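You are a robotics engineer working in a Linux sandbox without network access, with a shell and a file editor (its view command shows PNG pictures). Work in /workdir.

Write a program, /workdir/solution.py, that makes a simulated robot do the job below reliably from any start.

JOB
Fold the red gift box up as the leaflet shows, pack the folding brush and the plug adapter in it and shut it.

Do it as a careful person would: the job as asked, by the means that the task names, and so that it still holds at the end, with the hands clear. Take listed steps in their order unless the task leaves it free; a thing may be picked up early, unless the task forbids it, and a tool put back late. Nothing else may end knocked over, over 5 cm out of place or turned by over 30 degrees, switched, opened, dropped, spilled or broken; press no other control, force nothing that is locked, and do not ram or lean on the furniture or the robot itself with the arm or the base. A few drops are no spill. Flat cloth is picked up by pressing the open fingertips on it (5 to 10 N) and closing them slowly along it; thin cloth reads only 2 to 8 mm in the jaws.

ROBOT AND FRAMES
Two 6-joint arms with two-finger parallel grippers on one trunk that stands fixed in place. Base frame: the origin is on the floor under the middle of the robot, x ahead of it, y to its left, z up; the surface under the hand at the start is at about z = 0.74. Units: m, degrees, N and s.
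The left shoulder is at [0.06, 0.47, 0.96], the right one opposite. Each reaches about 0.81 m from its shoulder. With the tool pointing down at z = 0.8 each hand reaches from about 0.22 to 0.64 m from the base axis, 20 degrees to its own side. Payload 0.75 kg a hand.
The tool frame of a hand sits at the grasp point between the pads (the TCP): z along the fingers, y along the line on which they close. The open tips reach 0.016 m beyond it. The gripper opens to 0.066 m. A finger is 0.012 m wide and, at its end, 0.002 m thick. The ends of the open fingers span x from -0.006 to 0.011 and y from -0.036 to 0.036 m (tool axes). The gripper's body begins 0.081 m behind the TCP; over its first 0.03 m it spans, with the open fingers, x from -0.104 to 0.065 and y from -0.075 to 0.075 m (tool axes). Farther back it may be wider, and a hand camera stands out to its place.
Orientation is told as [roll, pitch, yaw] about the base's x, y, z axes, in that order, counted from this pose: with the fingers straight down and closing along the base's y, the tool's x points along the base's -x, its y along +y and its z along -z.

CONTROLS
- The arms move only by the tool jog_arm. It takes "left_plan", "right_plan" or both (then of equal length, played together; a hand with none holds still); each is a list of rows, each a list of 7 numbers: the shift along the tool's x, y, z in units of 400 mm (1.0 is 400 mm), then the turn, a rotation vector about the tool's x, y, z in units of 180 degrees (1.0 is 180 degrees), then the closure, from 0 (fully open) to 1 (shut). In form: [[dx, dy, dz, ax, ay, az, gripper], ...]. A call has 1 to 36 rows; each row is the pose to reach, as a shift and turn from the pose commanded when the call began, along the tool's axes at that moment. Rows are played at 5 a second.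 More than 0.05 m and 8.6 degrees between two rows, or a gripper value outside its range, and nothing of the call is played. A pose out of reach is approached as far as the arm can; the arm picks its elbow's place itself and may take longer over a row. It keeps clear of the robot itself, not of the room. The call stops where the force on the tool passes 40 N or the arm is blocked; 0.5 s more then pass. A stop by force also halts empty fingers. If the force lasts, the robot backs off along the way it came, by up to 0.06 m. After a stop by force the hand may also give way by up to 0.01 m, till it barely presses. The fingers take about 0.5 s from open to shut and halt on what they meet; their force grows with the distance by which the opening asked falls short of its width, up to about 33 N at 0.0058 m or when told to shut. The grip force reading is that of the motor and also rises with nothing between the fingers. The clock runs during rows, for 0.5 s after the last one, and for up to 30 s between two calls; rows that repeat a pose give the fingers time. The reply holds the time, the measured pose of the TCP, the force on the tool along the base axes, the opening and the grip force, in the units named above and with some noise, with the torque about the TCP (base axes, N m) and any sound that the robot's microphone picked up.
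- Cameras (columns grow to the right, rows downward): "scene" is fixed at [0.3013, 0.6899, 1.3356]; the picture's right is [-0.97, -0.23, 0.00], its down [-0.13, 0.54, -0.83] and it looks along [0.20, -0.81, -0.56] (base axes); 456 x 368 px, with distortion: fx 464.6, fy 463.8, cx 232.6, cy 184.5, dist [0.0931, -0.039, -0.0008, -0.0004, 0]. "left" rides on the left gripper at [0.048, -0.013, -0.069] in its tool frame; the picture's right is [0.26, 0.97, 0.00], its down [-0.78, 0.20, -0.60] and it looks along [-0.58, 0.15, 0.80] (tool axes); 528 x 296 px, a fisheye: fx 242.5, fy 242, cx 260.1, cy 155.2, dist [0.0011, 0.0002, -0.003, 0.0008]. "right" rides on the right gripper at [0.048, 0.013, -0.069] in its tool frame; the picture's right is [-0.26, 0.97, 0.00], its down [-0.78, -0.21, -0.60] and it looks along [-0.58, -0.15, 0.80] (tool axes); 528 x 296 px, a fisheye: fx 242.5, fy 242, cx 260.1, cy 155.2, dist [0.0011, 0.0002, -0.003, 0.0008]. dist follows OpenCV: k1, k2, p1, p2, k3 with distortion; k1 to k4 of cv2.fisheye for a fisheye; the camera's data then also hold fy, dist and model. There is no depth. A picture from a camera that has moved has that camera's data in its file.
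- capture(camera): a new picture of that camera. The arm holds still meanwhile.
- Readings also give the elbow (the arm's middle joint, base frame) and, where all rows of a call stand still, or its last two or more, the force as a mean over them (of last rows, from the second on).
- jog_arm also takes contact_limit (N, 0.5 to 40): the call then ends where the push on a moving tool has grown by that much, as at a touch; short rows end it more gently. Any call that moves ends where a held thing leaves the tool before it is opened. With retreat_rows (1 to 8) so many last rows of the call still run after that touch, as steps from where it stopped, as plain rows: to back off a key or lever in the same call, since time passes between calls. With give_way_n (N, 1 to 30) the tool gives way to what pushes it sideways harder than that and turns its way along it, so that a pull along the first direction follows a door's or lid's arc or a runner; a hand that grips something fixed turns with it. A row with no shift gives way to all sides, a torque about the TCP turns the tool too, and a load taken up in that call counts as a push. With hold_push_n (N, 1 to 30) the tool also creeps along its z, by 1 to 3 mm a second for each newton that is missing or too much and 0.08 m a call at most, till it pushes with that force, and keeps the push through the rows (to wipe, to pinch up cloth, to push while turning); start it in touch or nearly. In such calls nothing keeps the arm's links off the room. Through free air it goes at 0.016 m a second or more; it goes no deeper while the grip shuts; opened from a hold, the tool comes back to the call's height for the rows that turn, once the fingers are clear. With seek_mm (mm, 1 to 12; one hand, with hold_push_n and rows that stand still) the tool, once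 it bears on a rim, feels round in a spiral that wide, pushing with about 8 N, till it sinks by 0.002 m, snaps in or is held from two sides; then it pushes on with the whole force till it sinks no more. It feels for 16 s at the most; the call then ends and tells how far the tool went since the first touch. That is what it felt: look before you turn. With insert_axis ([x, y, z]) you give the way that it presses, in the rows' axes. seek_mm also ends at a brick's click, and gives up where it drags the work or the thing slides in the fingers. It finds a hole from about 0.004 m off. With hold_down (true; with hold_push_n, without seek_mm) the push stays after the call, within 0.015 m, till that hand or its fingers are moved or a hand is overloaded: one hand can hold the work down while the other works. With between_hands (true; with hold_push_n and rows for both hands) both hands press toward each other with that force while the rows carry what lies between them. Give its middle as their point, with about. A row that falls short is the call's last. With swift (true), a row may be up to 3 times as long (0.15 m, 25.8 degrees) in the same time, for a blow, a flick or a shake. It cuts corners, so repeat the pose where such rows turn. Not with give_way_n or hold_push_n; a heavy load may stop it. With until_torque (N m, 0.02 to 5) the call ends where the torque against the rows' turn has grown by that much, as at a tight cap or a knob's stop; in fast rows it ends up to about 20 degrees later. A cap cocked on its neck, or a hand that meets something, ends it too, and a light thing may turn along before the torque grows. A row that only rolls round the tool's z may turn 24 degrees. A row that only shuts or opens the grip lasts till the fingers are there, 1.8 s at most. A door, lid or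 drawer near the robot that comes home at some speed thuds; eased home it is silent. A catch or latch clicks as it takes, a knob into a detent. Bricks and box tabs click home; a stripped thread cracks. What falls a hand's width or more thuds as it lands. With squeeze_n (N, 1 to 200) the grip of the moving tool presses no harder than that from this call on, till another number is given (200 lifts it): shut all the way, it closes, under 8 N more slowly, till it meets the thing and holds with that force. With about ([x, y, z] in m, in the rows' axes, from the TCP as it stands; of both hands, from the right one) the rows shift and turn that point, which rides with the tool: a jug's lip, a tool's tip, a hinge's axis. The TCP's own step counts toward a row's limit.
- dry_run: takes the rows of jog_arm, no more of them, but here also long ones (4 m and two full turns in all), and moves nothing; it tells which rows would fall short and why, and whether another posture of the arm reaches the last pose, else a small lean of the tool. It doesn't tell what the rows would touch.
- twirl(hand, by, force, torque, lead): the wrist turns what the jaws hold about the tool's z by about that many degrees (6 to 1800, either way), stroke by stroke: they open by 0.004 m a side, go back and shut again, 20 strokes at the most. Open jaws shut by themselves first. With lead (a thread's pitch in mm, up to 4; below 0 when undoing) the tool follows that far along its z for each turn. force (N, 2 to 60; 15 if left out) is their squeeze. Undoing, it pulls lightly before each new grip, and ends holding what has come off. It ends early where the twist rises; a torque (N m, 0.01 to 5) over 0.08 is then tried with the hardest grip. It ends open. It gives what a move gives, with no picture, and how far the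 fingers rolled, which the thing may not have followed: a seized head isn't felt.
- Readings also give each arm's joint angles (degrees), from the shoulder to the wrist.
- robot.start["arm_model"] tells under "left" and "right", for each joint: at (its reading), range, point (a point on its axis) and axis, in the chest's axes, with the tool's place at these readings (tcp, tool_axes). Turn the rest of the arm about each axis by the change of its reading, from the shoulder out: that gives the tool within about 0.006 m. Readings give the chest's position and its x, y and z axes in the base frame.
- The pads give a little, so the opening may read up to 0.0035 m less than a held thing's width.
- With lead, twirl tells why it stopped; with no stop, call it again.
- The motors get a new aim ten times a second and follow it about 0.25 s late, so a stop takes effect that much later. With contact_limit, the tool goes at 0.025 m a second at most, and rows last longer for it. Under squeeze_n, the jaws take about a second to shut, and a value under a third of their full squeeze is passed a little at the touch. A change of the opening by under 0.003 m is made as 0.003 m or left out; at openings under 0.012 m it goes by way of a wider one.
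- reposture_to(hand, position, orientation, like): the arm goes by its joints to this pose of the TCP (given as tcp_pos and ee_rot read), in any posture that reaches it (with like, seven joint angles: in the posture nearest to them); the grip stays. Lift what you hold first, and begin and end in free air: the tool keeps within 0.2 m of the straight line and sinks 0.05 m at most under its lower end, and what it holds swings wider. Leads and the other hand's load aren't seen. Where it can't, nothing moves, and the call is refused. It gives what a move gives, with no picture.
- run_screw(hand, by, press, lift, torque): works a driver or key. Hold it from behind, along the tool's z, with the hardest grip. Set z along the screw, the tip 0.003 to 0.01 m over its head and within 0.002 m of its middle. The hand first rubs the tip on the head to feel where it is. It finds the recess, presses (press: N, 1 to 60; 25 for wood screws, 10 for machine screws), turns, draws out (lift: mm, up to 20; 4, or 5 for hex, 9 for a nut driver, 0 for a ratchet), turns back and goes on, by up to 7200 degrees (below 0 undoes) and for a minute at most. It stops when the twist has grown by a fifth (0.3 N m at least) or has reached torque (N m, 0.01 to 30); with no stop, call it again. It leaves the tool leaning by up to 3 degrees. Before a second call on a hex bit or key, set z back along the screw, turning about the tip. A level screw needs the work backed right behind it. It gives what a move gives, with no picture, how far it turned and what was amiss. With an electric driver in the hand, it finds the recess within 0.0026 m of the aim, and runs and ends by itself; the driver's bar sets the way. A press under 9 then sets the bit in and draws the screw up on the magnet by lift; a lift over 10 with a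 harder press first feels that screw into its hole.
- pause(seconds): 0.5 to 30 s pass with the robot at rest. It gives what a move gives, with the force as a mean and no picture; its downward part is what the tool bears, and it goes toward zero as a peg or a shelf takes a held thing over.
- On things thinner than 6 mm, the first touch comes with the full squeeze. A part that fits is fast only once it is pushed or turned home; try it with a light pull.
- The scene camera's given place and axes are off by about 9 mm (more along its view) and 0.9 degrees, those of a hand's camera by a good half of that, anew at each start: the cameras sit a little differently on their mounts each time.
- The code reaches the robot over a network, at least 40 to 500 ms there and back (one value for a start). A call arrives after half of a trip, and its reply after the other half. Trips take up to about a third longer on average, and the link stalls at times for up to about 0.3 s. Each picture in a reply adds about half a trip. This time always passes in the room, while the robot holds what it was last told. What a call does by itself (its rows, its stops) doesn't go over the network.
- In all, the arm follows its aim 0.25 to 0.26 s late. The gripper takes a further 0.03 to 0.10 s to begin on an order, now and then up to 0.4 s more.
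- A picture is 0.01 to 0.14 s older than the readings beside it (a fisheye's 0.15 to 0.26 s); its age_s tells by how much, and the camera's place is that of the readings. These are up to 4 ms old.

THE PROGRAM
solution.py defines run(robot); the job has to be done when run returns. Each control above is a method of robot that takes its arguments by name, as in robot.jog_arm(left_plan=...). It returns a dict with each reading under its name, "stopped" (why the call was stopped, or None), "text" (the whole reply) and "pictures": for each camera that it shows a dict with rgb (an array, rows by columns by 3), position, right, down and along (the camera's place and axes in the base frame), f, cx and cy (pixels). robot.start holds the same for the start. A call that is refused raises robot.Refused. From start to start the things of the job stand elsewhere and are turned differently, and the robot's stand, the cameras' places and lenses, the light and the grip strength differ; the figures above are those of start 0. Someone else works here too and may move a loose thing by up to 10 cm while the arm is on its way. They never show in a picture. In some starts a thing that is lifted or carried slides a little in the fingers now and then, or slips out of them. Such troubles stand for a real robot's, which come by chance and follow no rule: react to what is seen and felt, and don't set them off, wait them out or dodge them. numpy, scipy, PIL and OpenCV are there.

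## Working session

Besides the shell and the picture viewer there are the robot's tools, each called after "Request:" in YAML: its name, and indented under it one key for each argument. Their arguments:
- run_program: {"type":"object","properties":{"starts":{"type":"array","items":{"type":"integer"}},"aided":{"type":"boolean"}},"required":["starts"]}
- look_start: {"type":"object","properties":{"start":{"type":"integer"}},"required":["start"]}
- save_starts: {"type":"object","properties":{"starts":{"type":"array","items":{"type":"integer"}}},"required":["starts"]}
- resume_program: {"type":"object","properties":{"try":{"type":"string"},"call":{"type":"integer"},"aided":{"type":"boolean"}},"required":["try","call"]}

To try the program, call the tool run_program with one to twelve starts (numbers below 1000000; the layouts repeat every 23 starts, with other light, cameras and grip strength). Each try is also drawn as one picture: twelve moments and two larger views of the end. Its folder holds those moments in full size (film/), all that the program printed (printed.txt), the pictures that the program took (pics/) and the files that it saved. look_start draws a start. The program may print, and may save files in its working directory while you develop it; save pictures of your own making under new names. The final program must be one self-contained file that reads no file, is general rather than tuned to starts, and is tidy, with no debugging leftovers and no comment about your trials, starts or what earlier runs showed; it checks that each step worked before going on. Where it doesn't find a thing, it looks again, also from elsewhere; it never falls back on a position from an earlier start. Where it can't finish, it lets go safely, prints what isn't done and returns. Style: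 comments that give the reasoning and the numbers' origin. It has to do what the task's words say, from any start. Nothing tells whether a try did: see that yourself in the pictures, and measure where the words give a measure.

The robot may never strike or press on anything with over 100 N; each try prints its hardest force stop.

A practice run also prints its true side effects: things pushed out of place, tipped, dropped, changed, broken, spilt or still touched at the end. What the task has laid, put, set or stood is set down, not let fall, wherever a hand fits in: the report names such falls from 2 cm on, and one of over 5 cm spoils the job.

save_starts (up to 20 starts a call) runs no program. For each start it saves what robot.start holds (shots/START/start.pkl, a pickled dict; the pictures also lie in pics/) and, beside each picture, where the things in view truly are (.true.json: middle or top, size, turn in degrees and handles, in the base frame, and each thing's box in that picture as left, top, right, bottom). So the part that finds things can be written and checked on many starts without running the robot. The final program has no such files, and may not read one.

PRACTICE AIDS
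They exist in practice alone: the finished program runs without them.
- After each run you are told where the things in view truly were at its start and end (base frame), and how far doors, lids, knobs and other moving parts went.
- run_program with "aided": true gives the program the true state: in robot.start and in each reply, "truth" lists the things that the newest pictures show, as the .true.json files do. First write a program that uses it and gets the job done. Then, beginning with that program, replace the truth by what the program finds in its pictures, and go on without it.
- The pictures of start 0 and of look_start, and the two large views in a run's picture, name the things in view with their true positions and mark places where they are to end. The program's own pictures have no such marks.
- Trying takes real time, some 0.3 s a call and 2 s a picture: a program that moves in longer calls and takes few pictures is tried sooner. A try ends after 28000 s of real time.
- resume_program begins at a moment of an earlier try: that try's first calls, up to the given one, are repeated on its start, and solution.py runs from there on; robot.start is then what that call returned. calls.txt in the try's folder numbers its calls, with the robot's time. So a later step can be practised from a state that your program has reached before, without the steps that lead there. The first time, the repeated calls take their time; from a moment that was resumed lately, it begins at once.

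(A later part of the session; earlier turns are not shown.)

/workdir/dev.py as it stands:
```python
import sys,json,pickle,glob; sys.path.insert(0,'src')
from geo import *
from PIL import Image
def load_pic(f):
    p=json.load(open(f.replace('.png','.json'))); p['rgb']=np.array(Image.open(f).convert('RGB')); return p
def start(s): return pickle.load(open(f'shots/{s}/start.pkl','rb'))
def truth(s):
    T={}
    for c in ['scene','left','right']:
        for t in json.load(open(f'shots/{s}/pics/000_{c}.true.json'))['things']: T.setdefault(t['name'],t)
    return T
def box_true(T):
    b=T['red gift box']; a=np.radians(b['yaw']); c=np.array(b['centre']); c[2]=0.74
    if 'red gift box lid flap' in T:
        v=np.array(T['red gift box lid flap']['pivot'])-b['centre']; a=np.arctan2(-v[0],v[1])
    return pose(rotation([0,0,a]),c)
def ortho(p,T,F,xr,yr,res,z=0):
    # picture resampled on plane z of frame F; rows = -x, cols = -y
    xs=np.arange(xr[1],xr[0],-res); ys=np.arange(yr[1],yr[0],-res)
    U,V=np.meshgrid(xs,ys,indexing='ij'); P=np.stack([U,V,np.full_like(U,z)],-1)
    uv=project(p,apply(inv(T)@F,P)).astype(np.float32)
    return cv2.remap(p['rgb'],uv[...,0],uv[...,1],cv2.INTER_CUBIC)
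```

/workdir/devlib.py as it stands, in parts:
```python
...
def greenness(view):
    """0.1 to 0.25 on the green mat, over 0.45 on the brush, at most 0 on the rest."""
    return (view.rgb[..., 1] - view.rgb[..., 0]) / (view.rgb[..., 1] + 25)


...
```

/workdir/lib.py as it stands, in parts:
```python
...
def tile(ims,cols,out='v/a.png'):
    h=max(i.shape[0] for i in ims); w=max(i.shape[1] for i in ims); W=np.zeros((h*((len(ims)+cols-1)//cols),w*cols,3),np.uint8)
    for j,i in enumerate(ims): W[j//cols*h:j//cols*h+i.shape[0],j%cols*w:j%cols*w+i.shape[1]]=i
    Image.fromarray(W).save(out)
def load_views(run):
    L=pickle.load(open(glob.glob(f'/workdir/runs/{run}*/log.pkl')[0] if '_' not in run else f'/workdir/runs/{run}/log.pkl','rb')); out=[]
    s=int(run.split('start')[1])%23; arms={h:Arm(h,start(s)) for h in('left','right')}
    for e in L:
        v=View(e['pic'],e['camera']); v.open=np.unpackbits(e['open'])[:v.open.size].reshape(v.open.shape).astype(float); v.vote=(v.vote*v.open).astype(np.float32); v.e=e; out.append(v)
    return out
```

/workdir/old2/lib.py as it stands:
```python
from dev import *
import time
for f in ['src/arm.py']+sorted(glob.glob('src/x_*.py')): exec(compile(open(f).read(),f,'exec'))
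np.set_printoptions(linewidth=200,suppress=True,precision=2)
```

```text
truly, at the start (base frame, m): red gift box middle [0.337, -0.035, 0.741], turned -11.0 degrees; folding brush middle [0.621, 0.116, 0.75], turned 104.0 degrees; red gift box inside top [0.337, -0.033, 0.743], turned -11.0 degrees; plug adapter middle [0.577, -0.158, 0.751], turned 73.0 degrees; lamp lens middle [0.487, 0.685, 0.753], turned -90.0 degrees; small roller middle [0.487, 0.809, 0.771], turned -90.0 degrees; red gift box left front ear middle [0.201, -0.103, 0.741], turned to -0.0 degrees (shut 90.0, open 0.0); red gift box front wall middle [0.318, -0.129, 0.741], turned to -0.0 degrees (shut 90.0, open 0.0); heat dial middle [0.487, 0.746, 0.748], turned -50.0 degrees; red gift box wall top middle [0.312, -0.16, 0.741], turned to -0.0 degrees (shut 90.0, open 0.0); red gift box inner wall middle [0.306, -0.191, 0.741], turned to -0.0 degrees (shut 90.0, open 0.0); medium roller middle [0.559, 0.684, 0.771], turned -90.0 degrees; red gift box left side middle [0.219, -0.012, 0.741], turned to -0.0 degrees (shut 90.0, open 0.0); small roller middle [0.559, 0.746, 0.771], turned -90.0 degrees; air baffle middle [0.52, 0.585, 0.752], turned -90.0 degrees; medium roller middle [0.559, 0.809, 0.771], turned -90.0 degrees
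truly, at the end (base frame, m): red gift box middle [0.337, -0.035, 0.741], turned -11.0 degrees; folding brush middle [0.621, 0.116, 0.75], turned 104.0 degrees; red gift box inside top [0.337, -0.033, 0.743], turned -11.0 degrees; plug adapter middle [0.577, -0.158, 0.751], turned 73.0 degrees; long finger middle [0.515, 0.295, 0.766], turned -90.0 degrees; short finger middle [0.515, 0.245, 0.76], turned -90.0 degrees; short finger middle [0.565, 0.295, 0.76], turned -90.0 degrees; long finger middle [0.565, 0.245, 0.766], turned -90.0 degrees; diffuser bowl middle [0.615, 0.42, 0.796], turned -90.0 degrees; short finger middle [0.615, 0.295, 0.76], turned -90.0 degrees; long finger middle [0.615, 0.245, 0.766], turned -90.0 degrees; red gift box lid flap middle [0.389, 0.23, 0.741], turned to -0.0 degrees (shut 90.0, open 0.0); red gift box right front ear middle [0.437, -0.149, 0.741], turned to -0.0 degrees (shut 90.0, open 0.0); center button middle [0.5, 0.505, 0.749], turned -90.0 degrees; red gift box right lid wing middle [0.479, 0.129, 0.741], turned to 0.0 degrees (shut 90.0, open 0.0); red gift box lid middle [0.372, 0.147, 0.741], turned to -0.0 degrees (shut 90.0, open 0.0)
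truly, parts that move: red gift box left front ear turns from 90 (shut) to 0 (open) degrees: -0 at the start, -0 to -0 on the way, -0 at the end; red gift box front wall turns from 90 (shut) to 0 (open) degrees: -0 at the start, -0 to -0 on the way, -0 at the end; red gift box wall top turns from 90 (shut) to 0 (open) degrees: -0 at the start, -0 to -0 on the way, -0 at the end; red gift box inner wall turns from 90 (shut) to 0 (open) degrees: -0 at the start, -0 to -0 on the way, -0 at the end; red gift box left side turns from 90 (shut) to 0 (open) degrees: -0 at the start, -0 to -0 on the way, -0 at the end; red gift box right front ear turns from 90 (shut) to 0 (open) degrees: -0 at the start, -0 to -0 on the way, -0 at the end; red gift box right side turns from 90 (shut) to 0 (open) degrees: -0 at the start, -0 to -0 on the way, -0 at the end; red gift box back wall turns from 90 (shut) to 0 (open) degrees: -0 at the start, -0 to -0 on the way, -0 at the end
plug 0.52 [ 583.  -159.8]
fold 0.67 [616.3 119. ]
(336 -34 -10.7)  edge -0.2999999999999996 540
MARK survey 100 pics 33 wall 81 cpu 21 sim 170

start 4: the program ran to its end; ended at 212 s after 128 calls; force stops 0; side effects: none; picture: runs/065_start4/film.png
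truly, at the start (base frame, m): red gift box middle [0.329, -0.018, 0.741], turned 37.0 degrees; folding brush middle [0.501, 0.196, 0.75], turned -130.0 degrees; red gift box inside top [0.328, -0.016, 0.743], turned 37.0 degrees; plug adapter middle [0.566, -0.065, 0.751], turned 23.0 degrees; red gift box left front ear middle [0.289, -0.164, 0.741], turned to -0.0 degrees (shut 90.0, open 0.0); red gift box front wall middle [0.386, -0.094, 0.741], turned to -0.0 degrees (shut 90.0, open 0.0); red gift box wall top middle [0.406, -0.119, 0.741], turned to -0.0 degrees (shut 90.0, open 0.0); red gift box right back ear middle [0.368, 0.129, 0.741], turned to 0.0 degrees (shut 90.0, open 0.0); red gift box right lid wing middle [0.301, 0.198, 0.741], turned to 0.0 degrees (shut 90.0, open 0.0); red gift box inner wall middle [0.425, -0.144, 0.741], turned to -0.0 degrees (shut 90.0, open 0.0); red gift box left side middle [0.233, -0.09, 0.741], turned to 0.0 degrees (shut 90.0, open 0.0); red gift box back wall middle [0.271, 0.058, 0.741], turned to -0.0 degrees (shut 90.0, open 0.0); red gift box lid middle [0.217, 0.13, 0.741], turned to -0.0 degrees (shut 90.0, open 0.0); red gift box right side middle [0.424, 0.055, 0.741], turned to -0.0 degrees (shut 90.0, open 0.0); red gift box lid flap middle [0.165, 0.198, 0.741], turned to -0.0 degrees (shut 90.0, open 0.0); red gift box right front ear middle [0.48, -0.019, 0.741], turned to -0.0 degrees (shut 90.0, open 0.0)
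truly, at the end (base frame, m): red gift box middle [0.329, -0.018, 0.741], turned 37.0 degrees; folding brush middle [0.501, 0.196, 0.75], turned -130.0 degrees; plug adapter middle [0.566, -0.065, 0.751], turned 23.0 degrees; long finger middle [0.515, 0.345, 0.766], turned -90.0 degrees; short finger middle [0.515, 0.295, 0.76], turned -90.0 degrees; long finger middle [0.565, 0.295, 0.766], turned -90.0 degrees; short finger middle [0.565, 0.345, 0.76], turned -90.0 degrees; long finger middle [0.615, 0.295, 0.766], turned -90.0 degrees; short finger middle [0.615, 0.345, 0.76], turned -90.0 degrees; diffuser bowl middle [0.615, 0.47, 0.796], turned -90.0 degrees; red gift box inner wall middle [0.425, -0.144, 0.741], turned to -0.0 degrees (shut 90.0, open 0.0); red gift box right lid wing middle [0.301, 0.198, 0.741], turned to 0.0 degrees (shut 90.0, open 0.0); red gift box wall top middle [0.406, -0.119, 0.741], turned to -0.0 degrees (shut 90.0, open 0.0); red gift box right back ear middle [0.368, 0.129, 0.741], turned to 0.0 degrees (shut 90.0, open 0.0); center button middle [0.5, 0.555, 0.749], turned -90.0 degrees; red gift box front wall middle [0.386, -0.094, 0.741], turned to -0.0 degrees (shut 90.0, open 0.0)
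truly, parts that move: red gift box left front ear turns from 90 (shut) to 0 (open) degrees: -0 at the start, -0 to -0 on the way, -0 at the end; red gift box front wall turns from 90 (shut) to 0 (open) degrees: -0 at the start, -0 to -0 on the way, -0 at the end; red gift box wall top turns from 90 (shut) to 0 (open) degrees: -0 at the start, -0 to -0 on the way, -0 at the end; red gift box right back ear turns from 90 (shut) to 0 (open) degrees: 0 at the start, 0 to 0 on the way, 0 at the end; red gift box right lid wing turns from 90 (shut) to 0 (open) degrees: 0 at the start, 0 to 0 on the way, 0 at the end; red gift box inner wall turns from 90 (shut) to 0 (open) degrees: -0 at the start, -0 to -0 on the way, -0 at the end; red gift box left side turns from 90 (shut) to 0 (open) degrees: 0 at the start, 0 to 0 on the way, 0 at the end; red gift box back wall turns from 90 (shut) to 0 (open) degrees: -0 at the start, -0 to -0 on the way, -0 at the end
plug 0.65 [560.4 -71.8]
fold 0.64 [492.1 197. ]
(322 -17 37.5)  edge -0.25199999999999956 461
MARK survey 128 pics 43 wall 87 cpu 53 sim 212

start 5: the program ran to its end; ended at 260 s after 143 calls; force stops 0; side effects: none; picture: runs/065_start5/film.png
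truly, at the start (base frame, m): red gift box middle [0.402, 0.045, 0.741], turned 35.0 degrees; folding brush middle [0.682, 0.152, 0.75], turned -130.0 degrees; red gift box inside top [0.401, 0.046, 0.743], turned 35.0 degrees; plug adapter middle [0.596, -0.167, 0.751], turned -72.0 degrees; red gift box right lid wing middle [0.381, 0.261, 0.741], turned to 0.0 degrees (shut 90.0, open 0.0); red gift box lid middle [0.294, 0.196, 0.741], turned to -0.0 degrees (shut 90.0, open 0.0); red gift box right back ear middle [0.446, 0.19, 0.741], turned to 0.0 degrees (shut 90.0, open 0.0); red gift box back wall middle [0.346, 0.123, 0.741], turned to -0.0 degrees (shut 90.0, open 0.0); short finger middle [0.515, 0.245, 0.76], turned -90.0 degrees; red gift box lid flap middle [0.245, 0.266, 0.741], turned to -0.0 degrees (shut 90.0, open 0.0); long finger middle [0.515, 0.295, 0.766], turned -90.0 degrees; red gift box left front ear middle [0.357, -0.1, 0.741], turned to -0.0 degrees (shut 90.0, open 0.0); red gift box right side middle [0.5, 0.115, 0.741], turned to -0.0 degrees (shut 90.0, open 0.0); long finger middle [0.565, 0.245, 0.766], turned -90.0 degrees; red gift box left lid wing middle [0.205, 0.136, 0.741], turned to 0.0 degrees (shut 90.0, open 0.0); red gift box left side middle [0.304, -0.025, 0.741], turned to -0.0 degrees (shut 90.0, open 0.0)
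truly, at the end (base frame, m): red gift box middle [0.402, 0.045, 0.741], turned 35.0 degrees; folding brush middle [0.682, 0.152, 0.75], turned -130.0 degrees; red gift box inside top [0.401, 0.046, 0.743], turned 35.0 degrees; plug adapter middle [0.596, -0.167, 0.751], turned -72.0 degrees; long finger middle [0.515, 0.295, 0.766], turned -90.0 degrees; short finger middle [0.515, 0.245, 0.76], turned -90.0 degrees; short finger middle [0.565, 0.295, 0.76], turned -90.0 degrees; long finger middle [0.565, 0.245, 0.766], turned -90.0 degrees; red gift box right lid wing middle [0.381, 0.261, 0.741], turned to 0.0 degrees (shut 90.0, open 0.0); diffuser bowl middle [0.615, 0.42, 0.796], turned -90.0 degrees; short finger middle [0.615, 0.295, 0.76], turned -90.0 degrees; long finger middle [0.615, 0.245, 0.766], turned -90.0 degrees; red gift box right back ear middle [0.446, 0.19, 0.741], turned to 0.0 degrees (shut 90.0, open 0.0); center button middle [0.5, 0.505, 0.749], turned -90.0 degrees; red gift box right side middle [0.5, 0.115, 0.741], turned to -0.0 degrees (shut 90.0, open 0.0); red gift box lid middle [0.294, 0.196, 0.741], turned to -0.0 degrees (shut 90.0, open 0.0)
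truly, parts that move: red gift box right lid wing turns from 90 (shut) to 0 (open) degrees: 0 at the start, 0 to 0 on the way, 0 at the end; red gift box lid turns from 90 (shut) to 0 (open) degrees: -0 at the start, -0 to -0 on the way, -0 at the end; red gift box right back ear turns from 90 (shut) to 0 (open) degrees: 0 at the start, 0 to 0 on the way, 0 at the end; red gift box back wall turns from 90 (shut) to 0 (open) degrees: -0 at the start, -0 to -0 on the way, -0 at the end; red gift box lid flap turns from 90 (shut) to 0 (open) degrees: -0 at the start, -0 to -0 on the way, -0 at the end; red gift box left front ear turns from 90 (shut) to 0 (open) degrees: -0 at the start, -0 to -0 on the way, -0 at the end; red gift box right side turns from 90 (shut) to 0 (open) degrees: -0 at the start, -0 to -0 on the way, -0 at the end; red gift box left lid wing turns from 90 (shut) to 0 (open) degrees: 0 at the start, 0 to 0 on the way, 0 at the end
plug 0.51 [ 586.6 -170.5]
fold 0.60 [681.4 152.1]
(403 46 35.3)  edge -0.3039999999999996 546
MARK survey 143 pics 48 wall 106 cpu 80 sim 260

start 6: the program ran to its end; ended at 164 s after 101 calls; force stops 0; side effects: none; picture: runs/065_start6/film.png
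truly, at the start (base frame, m): red gift box middle [0.349, -0.023, 0.741], turned -34.0 degrees; folding brush middle [0.651, 0.102, 0.75], turned 150.0 degrees; red gift box inside top [0.35, -0.021, 0.743], turned -34.0 degrees; plug adapter middle [0.617, -0.127, 0.751], turned -10.0 degrees; red gift box left lid wing middle [0.366, 0.194, 0.741], turned to 0.0 degrees (shut 90.0, open 0.0); red gift box lid middle [0.453, 0.131, 0.741], turned to -0.0 degrees (shut 90.0, open 0.0); red gift box back wall middle [0.403, 0.056, 0.741], turned to -0.0 degrees (shut 90.0, open 0.0); red gift box left back ear middle [0.302, 0.122, 0.741], turned to 0.0 degrees (shut 90.0, open 0.0); red gift box right front ear middle [0.396, -0.167, 0.741], turned to -0.0 degrees (shut 90.0, open 0.0); red gift box lid flap middle [0.501, 0.201, 0.741], turned to -0.0 degrees (shut 90.0, open 0.0); red gift box right side middle [0.448, -0.09, 0.741], turned to -0.0 degrees (shut 90.0, open 0.0); red gift box right lid wing middle [0.544, 0.072, 0.741], turned to 0.0 degrees (shut 90.0, open 0.0); red gift box left side middle [0.25, 0.045, 0.741], turned to -0.0 degrees (shut 90.0, open 0.0); short finger middle [0.515, 0.295, 0.76], turned -90.0 degrees; red gift box right back ear middle [0.5, -0.014, 0.741], turned to 0.0 degrees (shut 90.0, open 0.0); long finger middle [0.565, 0.295, 0.766], turned -90.0 degrees
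truly, at the end (base frame, m): red gift box middle [0.349, -0.023, 0.741], turned -34.0 degrees; folding brush middle [0.651, 0.102, 0.75], turned 150.0 degrees; red gift box inside top [0.35, -0.021, 0.743], turned -34.0 degrees; plug adapter middle [0.617, -0.127, 0.751], turned -10.0 degrees; long finger middle [0.515, 0.345, 0.766], turned -90.0 degrees; short finger middle [0.515, 0.295, 0.76], turned -90.0 degrees; long finger middle [0.565, 0.295, 0.766], turned -90.0 degrees; short finger middle [0.565, 0.345, 0.76], turned -90.0 degrees; long finger middle [0.615, 0.295, 0.766], turned -90.0 degrees; short finger middle [0.615, 0.345, 0.76], turned -90.0 degrees; red gift box lid flap middle [0.501, 0.201, 0.741], turned to -0.0 degrees (shut 90.0, open 0.0); diffuser bowl middle [0.615, 0.47, 0.796], turned -90.0 degrees; red gift box left lid wing middle [0.366, 0.194, 0.741], turned to 0.0 degrees (shut 90.0, open 0.0); red gift box right front ear middle [0.396, -0.167, 0.741], turned to -0.0 degrees (shut 90.0, open 0.0); red gift box lid middle [0.453, 0.131, 0.741], turned to -0.0 degrees (shut 90.0, open 0.0); red gift box right side middle [0.448, -0.09, 0.741], turned to -0.0 degrees (shut 90.0, open 0.0)
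truly, parts that move: red gift box left lid wing turns from 90 (shut) to 0 (open) degrees: 0 at the start, 0 to 0 on the way, 0 at the end; red gift box lid turns from 90 (shut) to 0 (open) degrees: -0 at the start, -0 to -0 on the way, -0 at the end; red gift box back wall turns from 90 (shut) to 0 (open) degrees: -0 at the start, -0 to -0 on the way, -0 at the end; red gift box left back ear turns from 90 (shut) to 0 (open) degrees: 0 at the start, 0 to 0 on the way, 0 at the end; red gift box right front ear turns from 90 (shut) to 0 (open) degrees: -0 at the start, -0 to -0 on the way, -0 at the end; red gift box lid flap turns from 90 (shut) to 0 (open) degrees: -0 at the start, -0 to -0 on the way, -0 at the end; red gift box right side turns from 90 (shut) to 0 (open) degrees: -0 at the start, -0 to -0 on the way, -0 at the end; red gift box right lid wing turns from 90 (shut) to 0 (open) degrees: 0 at the start, 0 to 0 on the way, 0 at the end
plug 0.47 [ 615.  -135.9]
fold 0.60 [650.3 101. ]
(353 -22 -34.4)  edge -0.25199999999999956 455
MARK survey 101 pics 33 wall 76 cpu 20 sim 163

start 7: the program ran to its end; ended at 179 s after 99 calls; force stops 0; side effects: none; picture: runs/065_start7/film.png
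truly, at the start (base frame, m): red gift box middle [0.305, -0.032, 0.741], turned -29.0 degrees; folding brush middle [0.476, -0.124, 0.75], turned 62.0 degrees; red gift box inside top [0.306, -0.031, 0.743], turned -29.0 degrees; plug adapter middle [0.576, -0.071, 0.751], turned 127.0 degrees; red gift box back wall middle [0.351, 0.051, 0.741], turned to -0.0 degrees (shut 90.0, open 0.0); red gift box lid middle [0.395, 0.13, 0.742], turned to 0.0 degrees (shut 90.0, open 0.0); red gift box left lid wing middle [0.301, 0.185, 0.742], turned to 0.0 degrees (shut 90.0, open 0.0); red gift box left back ear middle [0.245, 0.107, 0.742], turned to 0.0 degrees (shut 90.0, open 0.0); red gift box lid flap middle [0.436, 0.205, 0.741], turned to -0.0 degrees (shut 90.0, open 0.0); red gift box right lid wing middle [0.491, 0.081, 0.742], turned to 0.0 degrees (shut 90.0, open 0.0); red gift box left side middle [0.2, 0.026, 0.741], turned to -0.0 degrees (shut 90.0, open 0.0); short finger middle [0.465, 0.245, 0.76], turned -90.0 degrees; red gift box right back ear middle [0.455, -0.009, 0.742], turned to 0.0 degrees (shut 90.0, open 0.0); long finger middle [0.515, 0.245, 0.766], turned -90.0 degrees; long finger middle [0.465, 0.295, 0.766], turned -90.0 degrees; red gift box right side middle [0.41, -0.09, 0.741], turned to -0.0 degrees (shut 90.0, open 0.0)
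truly, at the end (base frame, m): red gift box middle [0.305, -0.032, 0.741], turned -29.0 degrees; folding brush middle [0.476, -0.124, 0.75], turned 62.0 degrees; red gift box inside top [0.306, -0.031, 0.743], turned -29.0 degrees; plug adapter middle [0.576, -0.071, 0.751], turned 127.0 degrees; long finger middle [0.465, 0.295, 0.766], turned -90.0 degrees; short finger middle [0.515, 0.295, 0.76], turned -90.0 degrees; short finger middle [0.465, 0.245, 0.76], turned -90.0 degrees; diffuser bowl middle [0.565, 0.42, 0.796], turned -90.0 degrees; long finger middle [0.515, 0.245, 0.766], turned -90.0 degrees; short finger middle [0.565, 0.295, 0.76], turned -90.0 degrees; long finger middle [0.565, 0.245, 0.766], turned -90.0 degrees; red gift box lid flap middle [0.436, 0.205, 0.741], turned to -0.0 degrees (shut 90.0, open 0.0); center button middle [0.45, 0.505, 0.749], turned -90.0 degrees; red gift box right front ear middle [0.366, -0.171, 0.741], turned to -0.0 degrees (shut 90.0, open 0.0); red gift box lid middle [0.395, 0.13, 0.742], turned to 0.0 degrees (shut 90.0, open 0.0); red gift box left lid wing middle [0.301, 0.185, 0.742], turned to 0.0 degrees (shut 90.0, open 0.0)
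truly, parts that move: red gift box back wall turns from 90 (shut) to 0 (open) degrees: -0 at the start, -0 to -0 on the way, -0 at the end; red gift box lid turns from 90 (shut) to 0 (open) degrees: 0 at the start, 0 to 0 on the way, 0 at the end; red gift box left lid wing turns from 90 (shut) to 0 (open) degrees: 0 at the start, 0 to 0 on the way, 0 at the end; red gift box left back ear turns from 90 (shut) to 0 (open) degrees: 0 at the start, 0 to 0 on the way, 0 at the end; red gift box lid flap turns from 90 (shut) to 0 (open) degrees: -0 at the start, -0 to -0 on the way, -0 at the end; red gift box right lid wing turns from 90 (shut) to 0 (open) degrees: 0 at the start, 0 to 0 on the way, 0 at the end; red gift box left side turns from 90 (shut) to 0 (open) degrees: -0 at the start, -0 to -0 on the way, -0 at the end; red gift box right back ear turns from 90 (shut) to 0 (open) degrees: 0 at the start, 0 to 0 on the way, 0 at the end
plug 0.49 [577.7 -71. ]
fold 0.65 [ 469.5 -132.7]
(302 -36 -29.5)  edge -0.3079999999999996 702
MARK survey 99 pics 33 wall 80 cpu 21 sim 178

start 8: the program ran to its end; ended at 197 s after 102 calls; force stops 0; side effects: none; picture: runs/065_start8/film.png
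truly, at the start (base frame, m): red gift box middle [0.355, -0.144, 0.741], turned 2.0 degrees; folding brush middle [0.575, -0.019, 0.75], turned 47.0 degrees; red gift box inside top [0.355, -0.142, 0.743], turned 2.0 degrees; plug adapter middle [0.59, -0.214, 0.751], turned -128.0 degrees; red gift box lid middle [0.348, 0.041, 0.741], turned to -0.0 degrees (shut 90.0, open 0.0); red gift box back wall middle [0.352, -0.049, 0.741], turned to -0.0 degrees (shut 90.0, open 0.0); red gift box lid flap middle [0.344, 0.126, 0.741], turned to -0.0 degrees (shut 90.0, open 0.0); red gift box right lid wing middle [0.456, 0.049, 0.741], turned to 0.0 degrees (shut 90.0, open 0.0); red gift box left lid wing middle [0.24, 0.04, 0.741], turned to 0.0 degrees (shut 90.0, open 0.0); red gift box right back ear middle [0.472, -0.047, 0.741], turned to 0.0 degrees (shut 90.0, open 0.0); red gift box left back ear middle [0.232, -0.056, 0.741], turned to 0.0 degrees (shut 90.0, open 0.0); short finger middle [0.465, 0.195, 0.76], turned -90.0 degrees; red gift box inner wall middle [0.362, -0.302, 0.741], turned to -0.0 degrees (shut 90.0, open 0.0); red gift box wall top middle [0.361, -0.271, 0.741], turned to -0.0 degrees (shut 90.0, open 0.0); red gift box front wall middle [0.359, -0.239, 0.741], turned to -0.0 degrees (shut 90.0, open 0.0); red gift box right side middle [0.475, -0.139, 0.741], turned to -0.0 degrees (shut 90.0, open 0.0)
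truly, at the end (base frame, m): red gift box middle [0.355, -0.144, 0.741], turned 2.0 degrees; folding brush middle [0.575, -0.019, 0.75], turned 47.0 degrees; red gift box inside top [0.355, -0.142, 0.743], turned 2.0 degrees; plug adapter middle [0.59, -0.214, 0.751], turned -128.0 degrees; diffuser bowl middle [0.565, 0.37, 0.796], turned -90.0 degrees; long finger middle [0.465, 0.245, 0.766], turned -90.0 degrees; short finger middle [0.515, 0.245, 0.76], turned -90.0 degrees; red gift box right front ear middle [0.479, -0.232, 0.741], turned to -0.0 degrees (shut 90.0, open 0.0); short finger middle [0.565, 0.245, 0.76], turned -90.0 degrees; short finger middle [0.465, 0.195, 0.76], turned -90.0 degrees; long finger middle [0.515, 0.195, 0.766], turned -90.0 degrees; red gift box inner wall middle [0.362, -0.302, 0.741], turned to -0.0 degrees (shut 90.0, open 0.0); red gift box wall top middle [0.361, -0.271, 0.741], turned to -0.0 degrees (shut 90.0, open 0.0); center button middle [0.45, 0.455, 0.749], turned -90.0 degrees; long finger middle [0.565, 0.195, 0.766], turned -90.0 degrees; red gift box front wall middle [0.359, -0.239, 0.741], turned to -0.0 degrees (shut 90.0, open 0.0)
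truly, parts that move: red gift box lid turns from 90 (shut) to 0 (open) degrees: -0 at the start, -0 to -0 on the way, -0 at the end; red gift box back wall turns from 90 (shut) to 0 (open) degrees: -0 at the start, -0 to -0 on the way, -0 at the end; red gift box lid flap turns from 90 (shut) to 0 (open) degrees: -0 at the start, -0 to -0 on the way, -0 at the end; red gift box right lid wing turns from 90 (shut) to 0 (open) degrees: 0 at the start, 0 to 0 on the way, 0 at the end; red gift box left lid wing turns from 90 (shut) to 0 (open) degrees: 0 at the start, 0 to 0 on the way, 0 at the end; red gift box right back ear turns from 90 (shut) to 0 (open) degrees: 0 at the start, 0 to 0 on the way, 0 at the end; red gift box left back ear turns from 90 (shut) to 0 (open) degrees: 0 at the start, 0 to 0 on the way, 0 at the end; red gift box inner wall turns from 90 (shut) to 0 (open) degrees: -0 at the start, -0 to -0 on the way, -0 at the end
plug 0.56 [ 580. -212.]
fold 0.68 [571.3 -23.5]
(354 -145 2.0)  edge -0.35599999999999965 866
MARK survey 102 pics 33 wall 83 cpu 20 sim 196

start 9: the program ran to its end; ended at 157 s after 101 calls; force stops 0; side effects: none; picture: runs/065_start9/film.png
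truly, at the start (base frame, m): red gift box middle [0.32, -0.137, 0.741], turned -17.0 degrees; folding brush middle [0.612, 0.048, 0.75], turned 28.0 degrees; red gift box inside top [0.321, -0.135, 0.743], turned -17.0 degrees; plug adapter middle [0.554, -0.162, 0.751], turned 149.0 degrees; red gift box right front ear middle [0.408, -0.261, 0.741], turned to -0.0 degrees (shut 90.0, open 0.0); red gift box lid middle [0.375, 0.04, 0.741], turned to -0.0 degrees (shut 90.0, open 0.0); red gift box right side middle [0.435, -0.172, 0.741], turned to -0.0 degrees (shut 90.0, open 0.0); red gift box back wall middle [0.348, -0.046, 0.741], turned to -0.0 degrees (shut 90.0, open 0.0); red gift box left lid wing middle [0.272, 0.075, 0.741], turned to 0.0 degrees (shut 90.0, open 0.0); red gift box lid flap middle [0.4, 0.122, 0.741], turned to -0.0 degrees (shut 90.0, open 0.0); red gift box front wall middle [0.292, -0.228, 0.741], turned to -0.0 degrees (shut 90.0, open 0.0); red gift box left back ear middle [0.233, -0.013, 0.741], turned to 0.0 degrees (shut 90.0, open 0.0); red gift box right lid wing middle [0.479, 0.011, 0.741], turned to 0.0 degrees (shut 90.0, open 0.0); red gift box wall top middle [0.283, -0.259, 0.741], turned to -0.0 degrees (shut 90.0, open 0.0); red gift box inner wall middle [0.274, -0.289, 0.741], turned to -0.0 degrees (shut 90.0, open 0.0); red gift box right back ear middle [0.462, -0.084, 0.741], turned to 0.0 degrees (shut 90.0, open 0.0)
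truly, at the end (base frame, m): red gift box middle [0.32, -0.137, 0.741], turned -17.0 degrees; folding brush middle [0.612, 0.048, 0.75], turned 28.0 degrees; red gift box inside top [0.321, -0.135, 0.743], turned -17.0 degrees; plug adapter middle [0.554, -0.162, 0.751], turned 149.0 degrees; long finger middle [0.465, 0.295, 0.766], turned -90.0 degrees; short finger middle [0.515, 0.295, 0.76], turned -90.0 degrees; short finger middle [0.465, 0.245, 0.76], turned -90.0 degrees; long finger middle [0.515, 0.245, 0.766], turned -90.0 degrees; diffuser bowl middle [0.565, 0.42, 0.796], turned -90.0 degrees; short finger middle [0.565, 0.295, 0.76], turned -90.0 degrees; long finger middle [0.565, 0.245, 0.766], turned -90.0 degrees; red gift box right front ear middle [0.408, -0.261, 0.741], turned to -0.0 degrees (shut 90.0, open 0.0); red gift box right side middle [0.435, -0.172, 0.741], turned to -0.0 degrees (shut 90.0, open 0.0); center button middle [0.45, 0.505, 0.749], turned -90.0 degrees; red gift box wall top middle [0.283, -0.259, 0.741], turned to -0.0 degrees (shut 90.0, open 0.0); red gift box inner wall middle [0.274, -0.289, 0.741], turned to -0.0 degrees (shut 90.0, open 0.0)
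truly, parts that move: red gift box right front ear turns from 90 (shut) to 0 (open) degrees: -0 at the start, -0 to -0 on the way, -0 at the end; red gift box lid turns from 90 (shut) to 0 (open) degrees: -0 at the start, -0 to -0 on the way, -0 at the end; red gift box right side turns from 90 (shut) to 0 (open) degrees: -0 at the start, -0 to -0 on the way, -0 at the end; red gift box back wall turns from 90 (shut) to 0 (open) degrees: -0 at the start, -0 to -0 on the way, -0 at the end; red gift box left lid wing turns from 90 (shut) to 0 (open) degrees: 0 at the start, 0 to 0 on the way, 0 at the end; red gift box lid flap turns from 90 (shut) to 0 (open) degrees: -0 at the start, -0 to -0 on the way, -0 at the end; red gift box front wall turns from 90 (shut) to 0 (open) degrees: -0 at the start, -0 to -0 on the way, -0 at the end; red gift box left back ear turns from 90 (shut) to 0 (open) degrees: 0 at the start, 0 to 0 on the way, 0 at the end
plug 0.31 [629. 561.]
fold 0.69 [605.7  45. ]
(316 -137 -17.4)  edge -0.3039999999999996 736
MARK survey 101 pics 33 wall 77 cpu 21 sim 157

start 10: the program ran to its end; ended at 152 s after 99 calls; force stops 0; side effects: none; picture: runs/065_start10/film.png
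truly, at the start (base frame, m): red gift box middle [0.38, -0.289, 0.741], turned -18.0 degrees; folding brush middle [0.582, 0.061, 0.75], turned 111.0 degrees; red gift box inside top [0.38, -0.287, 0.743], turned -18.0 degrees; plug adapter middle [0.607, -0.234, 0.751], turned -154.0 degrees; lamp lens middle [0.437, 0.585, 0.753], turned -90.0 degrees; medium roller middle [0.509, 0.584, 0.771], turned -90.0 degrees; heat dial middle [0.437, 0.646, 0.748], turned -50.0 degrees; small roller middle [0.509, 0.646, 0.771], turned -90.0 degrees; small roller middle [0.437, 0.709, 0.771], turned -90.0 degrees; air baffle middle [0.47, 0.485, 0.752], turned -90.0 degrees; medium roller middle [0.509, 0.709, 0.771], turned -90.0 degrees; large roller middle [0.581, 0.584, 0.771], turned -90.0 degrees; red gift box right front ear middle [0.465, -0.414, 0.741], turned to -0.0 degrees (shut 90.0, open 0.0); large roller middle [0.581, 0.646, 0.771], turned -90.0 degrees; red gift box right side middle [0.494, -0.326, 0.741], turned to -0.0 degrees (shut 90.0, open 0.0); center button middle [0.45, 0.405, 0.749], turned -90.0 degrees
truly, at the end (base frame, m): red gift box middle [0.38, -0.289, 0.741], turned -18.0 degrees; folding brush middle [0.582, 0.061, 0.75], turned 111.0 degrees; red gift box inside top [0.38, -0.287, 0.743], turned -18.0 degrees; plug adapter middle [0.607, -0.234, 0.751], turned -154.0 degrees; diffuser bowl middle [0.565, 0.32, 0.796], turned -90.0 degrees; red gift box right side middle [0.494, -0.326, 0.741], turned to -0.0 degrees (shut 90.0, open 0.0); center button middle [0.45, 0.405, 0.749], turned -90.0 degrees; long finger middle [0.465, 0.195, 0.766], turned -90.0 degrees; red gift box right front ear middle [0.465, -0.414, 0.741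], turned to -0.0 degrees (shut 90.0, open 0.0); red gift box right back ear middle [0.522, -0.238, 0.741], turned to 0.0 degrees (shut 90.0, open 0.0); short finger middle [0.515, 0.195, 0.76], turned -90.0 degrees; red gift box front wall middle [0.35, -0.379, 0.741], turned to -0.0 degrees (shut 90.0, open 0.0); red gift box back wall middle [0.409, -0.198, 0.741], turned to -0.0 degrees (shut 90.0, open 0.0); short finger middle [0.565, 0.195, 0.76], turned -90.0 degrees; short finger middle [0.465, 0.145, 0.76], turned -90.0 degrees; air baffle middle [0.47, 0.485, 0.752], turned -90.0 degrees
truly, parts that move: red gift box right front ear turns from 90 (shut) to 0 (open) degrees: -0 at the start, -0 to -0 on the way, -0 at the end; red gift box right side turns from 90 (shut) to 0 (open) degrees: -0 at the start, -0 to -0 on the way, -0 at the end; red gift box left front ear turns from 90 (shut) to 0 (open) degrees: -0 at the start, -0 to -0 on the way, -0 at the end; red gift box left side turns from 90 (shut) to 0 (open) degrees: -0 at the start, -0 to -0 on the way, -0 at the end; red gift box front wall turns from 90 (shut) to 0 (open) degrees: -0 at the start, -0 to -0 on the way, -0 at the end; red gift box wall top turns from 90 (shut) to 0 (open) degrees: -0 at the start, -0 to -0 on the way, -0 at the end; red gift box left back ear turns from 90 (shut) to 0 (open) degrees: 0 at the start, 0 to 0 on the way, 0 at the end; red gift box left lid wing turns from 90 (shut) to 0 (open) degrees: 0 at the start, 0 to 0 on the way, 0 at the end
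plug 0.53 [ 606.7 -230. ]
fold 0.70 [586.9  56.8]
(384 -289 -18.6)  edge -0.4039999999999997 955
MARK survey 99 pics 33 wall 73 cpu 20 sim 151

start 11: the program ran to its end; ended at 164 s after 110 calls; force stops 0; side effects: none; picture: runs/065_start11/film.png
truly, at the start (base frame, m): red gift box middle [0.302, -0.042, 0.741], turned -10.0 degrees; folding brush middle [0.585, 0.053, 0.75], turned -45.0 degrees; red gift box inside top [0.302, -0.041, 0.743], turned -10.0 degrees; plug adapter middle [0.584, -0.211, 0.751], turned 41.0 degrees; lamp lens middle [0.437, 0.685, 0.753], turned -90.0 degrees; medium roller middle [0.509, 0.684, 0.771], turned -90.0 degrees; small roller middle [0.437, 0.809, 0.771], turned -90.0 degrees; heat dial middle [0.437, 0.746, 0.748], turned -50.0 degrees; small roller middle [0.509, 0.746, 0.771], turned -90.0 degrees; air baffle middle [0.47, 0.585, 0.752], turned -90.0 degrees; medium roller middle [0.509, 0.809, 0.771], turned -90.0 degrees; red gift box right front ear middle [0.405, -0.154, 0.741], turned to -0.0 degrees (shut 90.0, open 0.0); red gift box inner wall middle [0.276, -0.199, 0.741], turned to -0.0 degrees (shut 90.0, open 0.0); red gift box wall top middle [0.281, -0.168, 0.741], turned to -0.0 degrees (shut 90.0, open 0.0); red gift box front wall middle [0.286, -0.136, 0.741], turned to -0.0 degrees (shut 90.0, open 0.0); large roller middle [0.581, 0.684, 0.771], turned -90.0 degrees
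truly, at the end (base frame, m): red gift box middle [0.302, -0.042, 0.741], turned -10.0 degrees; folding brush middle [0.585, 0.053, 0.75], turned -45.0 degrees; red gift box inside top [0.302, -0.041, 0.743], turned -10.0 degrees; plug adapter middle [0.584, -0.211, 0.751], turned 41.0 degrees; long finger middle [0.465, 0.295, 0.766], turned -90.0 degrees; short finger middle [0.515, 0.295, 0.76], turned -90.0 degrees; short finger middle [0.465, 0.245, 0.76], turned -90.0 degrees; long finger middle [0.515, 0.245, 0.766], turned -90.0 degrees; diffuser bowl middle [0.565, 0.42, 0.796], turned -90.0 degrees; short finger middle [0.565, 0.295, 0.76], turned -90.0 degrees; long finger middle [0.565, 0.245, 0.766], turned -90.0 degrees; red gift box lid flap middle [0.347, 0.225, 0.741], turned to -0.0 degrees (shut 90.0, open 0.0); red gift box right front ear middle [0.405, -0.154, 0.741], turned to -0.0 degrees (shut 90.0, open 0.0); center button middle [0.45, 0.505, 0.749], turned -90.0 degrees; red gift box right lid wing middle [0.44, 0.125, 0.741], turned to 0.0 degrees (shut 90.0, open 0.0); red gift box inner wall middle [0.276, -0.199, 0.741], turned to -0.0 degrees (shut 90.0, open 0.0)
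truly, parts that move: red gift box right front ear turns from 90 (shut) to 0 (open) degrees: -0 at the start, -0 to -0 on the way, -0 at the end; red gift box inner wall turns from 90 (shut) to 0 (open) degrees: -0 at the start, -0 to -0 on the way, -0 at the end; red gift box wall top turns from 90 (shut) to 0 (open) degrees: -0 at the start, -0 to -0 on the way, -0 at the end; red gift box front wall turns from 90 (shut) to 0 (open) degrees: -0 at the start, -0 to -0 on the way, -0 at the end; red gift box left lid wing turns from 90 (shut) to 0 (open) degrees: 0 at the start, 0 to 0 on the way, 0 at the end; red gift box lid turns from 90 (shut) to 0 (open) degrees: -0 at the start, -0 to -0 on the way, -0 at the end; red gift box lid flap turns from 90 (shut) to 0 (open) degrees: -0 at the start, -0 to -0 on the way, -0 at the end; red gift box left back ear turns from 90 (shut) to 0 (open) degrees: 0 at the start, 0 to 0 on the way, 0 at the end
plug 0.30 [630. 562.]
fold 0.11 [604.4 590. ]
(303 -41 -9.6)  edge -0.2999999999999996 4376
MARK survey 110 pics 36 wall 79 cpu 29 sim 164
```

```bash
cd /workdir; cat > t.py <<'E'
from lib import *
ims=[]
for s in (9,11):
    A=load_views(f'065_start{s}')
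    for v in A[-6:]: ims.append(v.pic['rgb'])
    for v in A[-8:]:
        g=v.at(greenness(v),CELLS); print(v.pic['arm'][0],np.nanpercentile(g,[10,30,50,70,90]),end=' ')
    print()
tile(ims,3)
for s in (4,5):
    A=load_views(f'065_start{s}'); print(s,' '.join(str(v.pic['arm'])[0] for v in A))
E
python3 t.py
```

```text
l [-1.04 -0.91 -0.03 -0.01  0.01] r [-0.92 -0.12 -0.    0.    0.03] l [-0.98 -0.03 -0.01 -0.    0.01] l [-0.98 -0.02 -0.01  0.    0.13] l [-0.28 -0.02  0.    0.07  0.13] r [-0.35 -0.01 -0.    0.    0.01] r [-0.84 -0.2  -0.02 -0.    0.  ] r [-0.85 -0.18 -0.02 -0.01  0.  ] 
l [-0.96 -0.16  0.01  0.03  0.05] r [-0.86  0.05  0.07  0.08  0.18] l [-0.85  0.    0.01  0.03  0.04] l [-0.35  0.    0.02  0.03  0.15] l [-0.    0.01  0.03  0.05  0.16] r [-0.74  0.05  0.06  0.08  0.08] r [-0.78 -0.12  0.04  0.06  0.08] r [-0.59 -0.    0.05  0.06  0.08] 
4 N l r l r N l r l r N l r l r l l l l l l l l l l r r r r r r r r r r l r l l l r r r
5 N l r l r N l r l r N l r l r N l r l r l l l l l l l l l l r r r r r r r r r r l r l l l r r r
```

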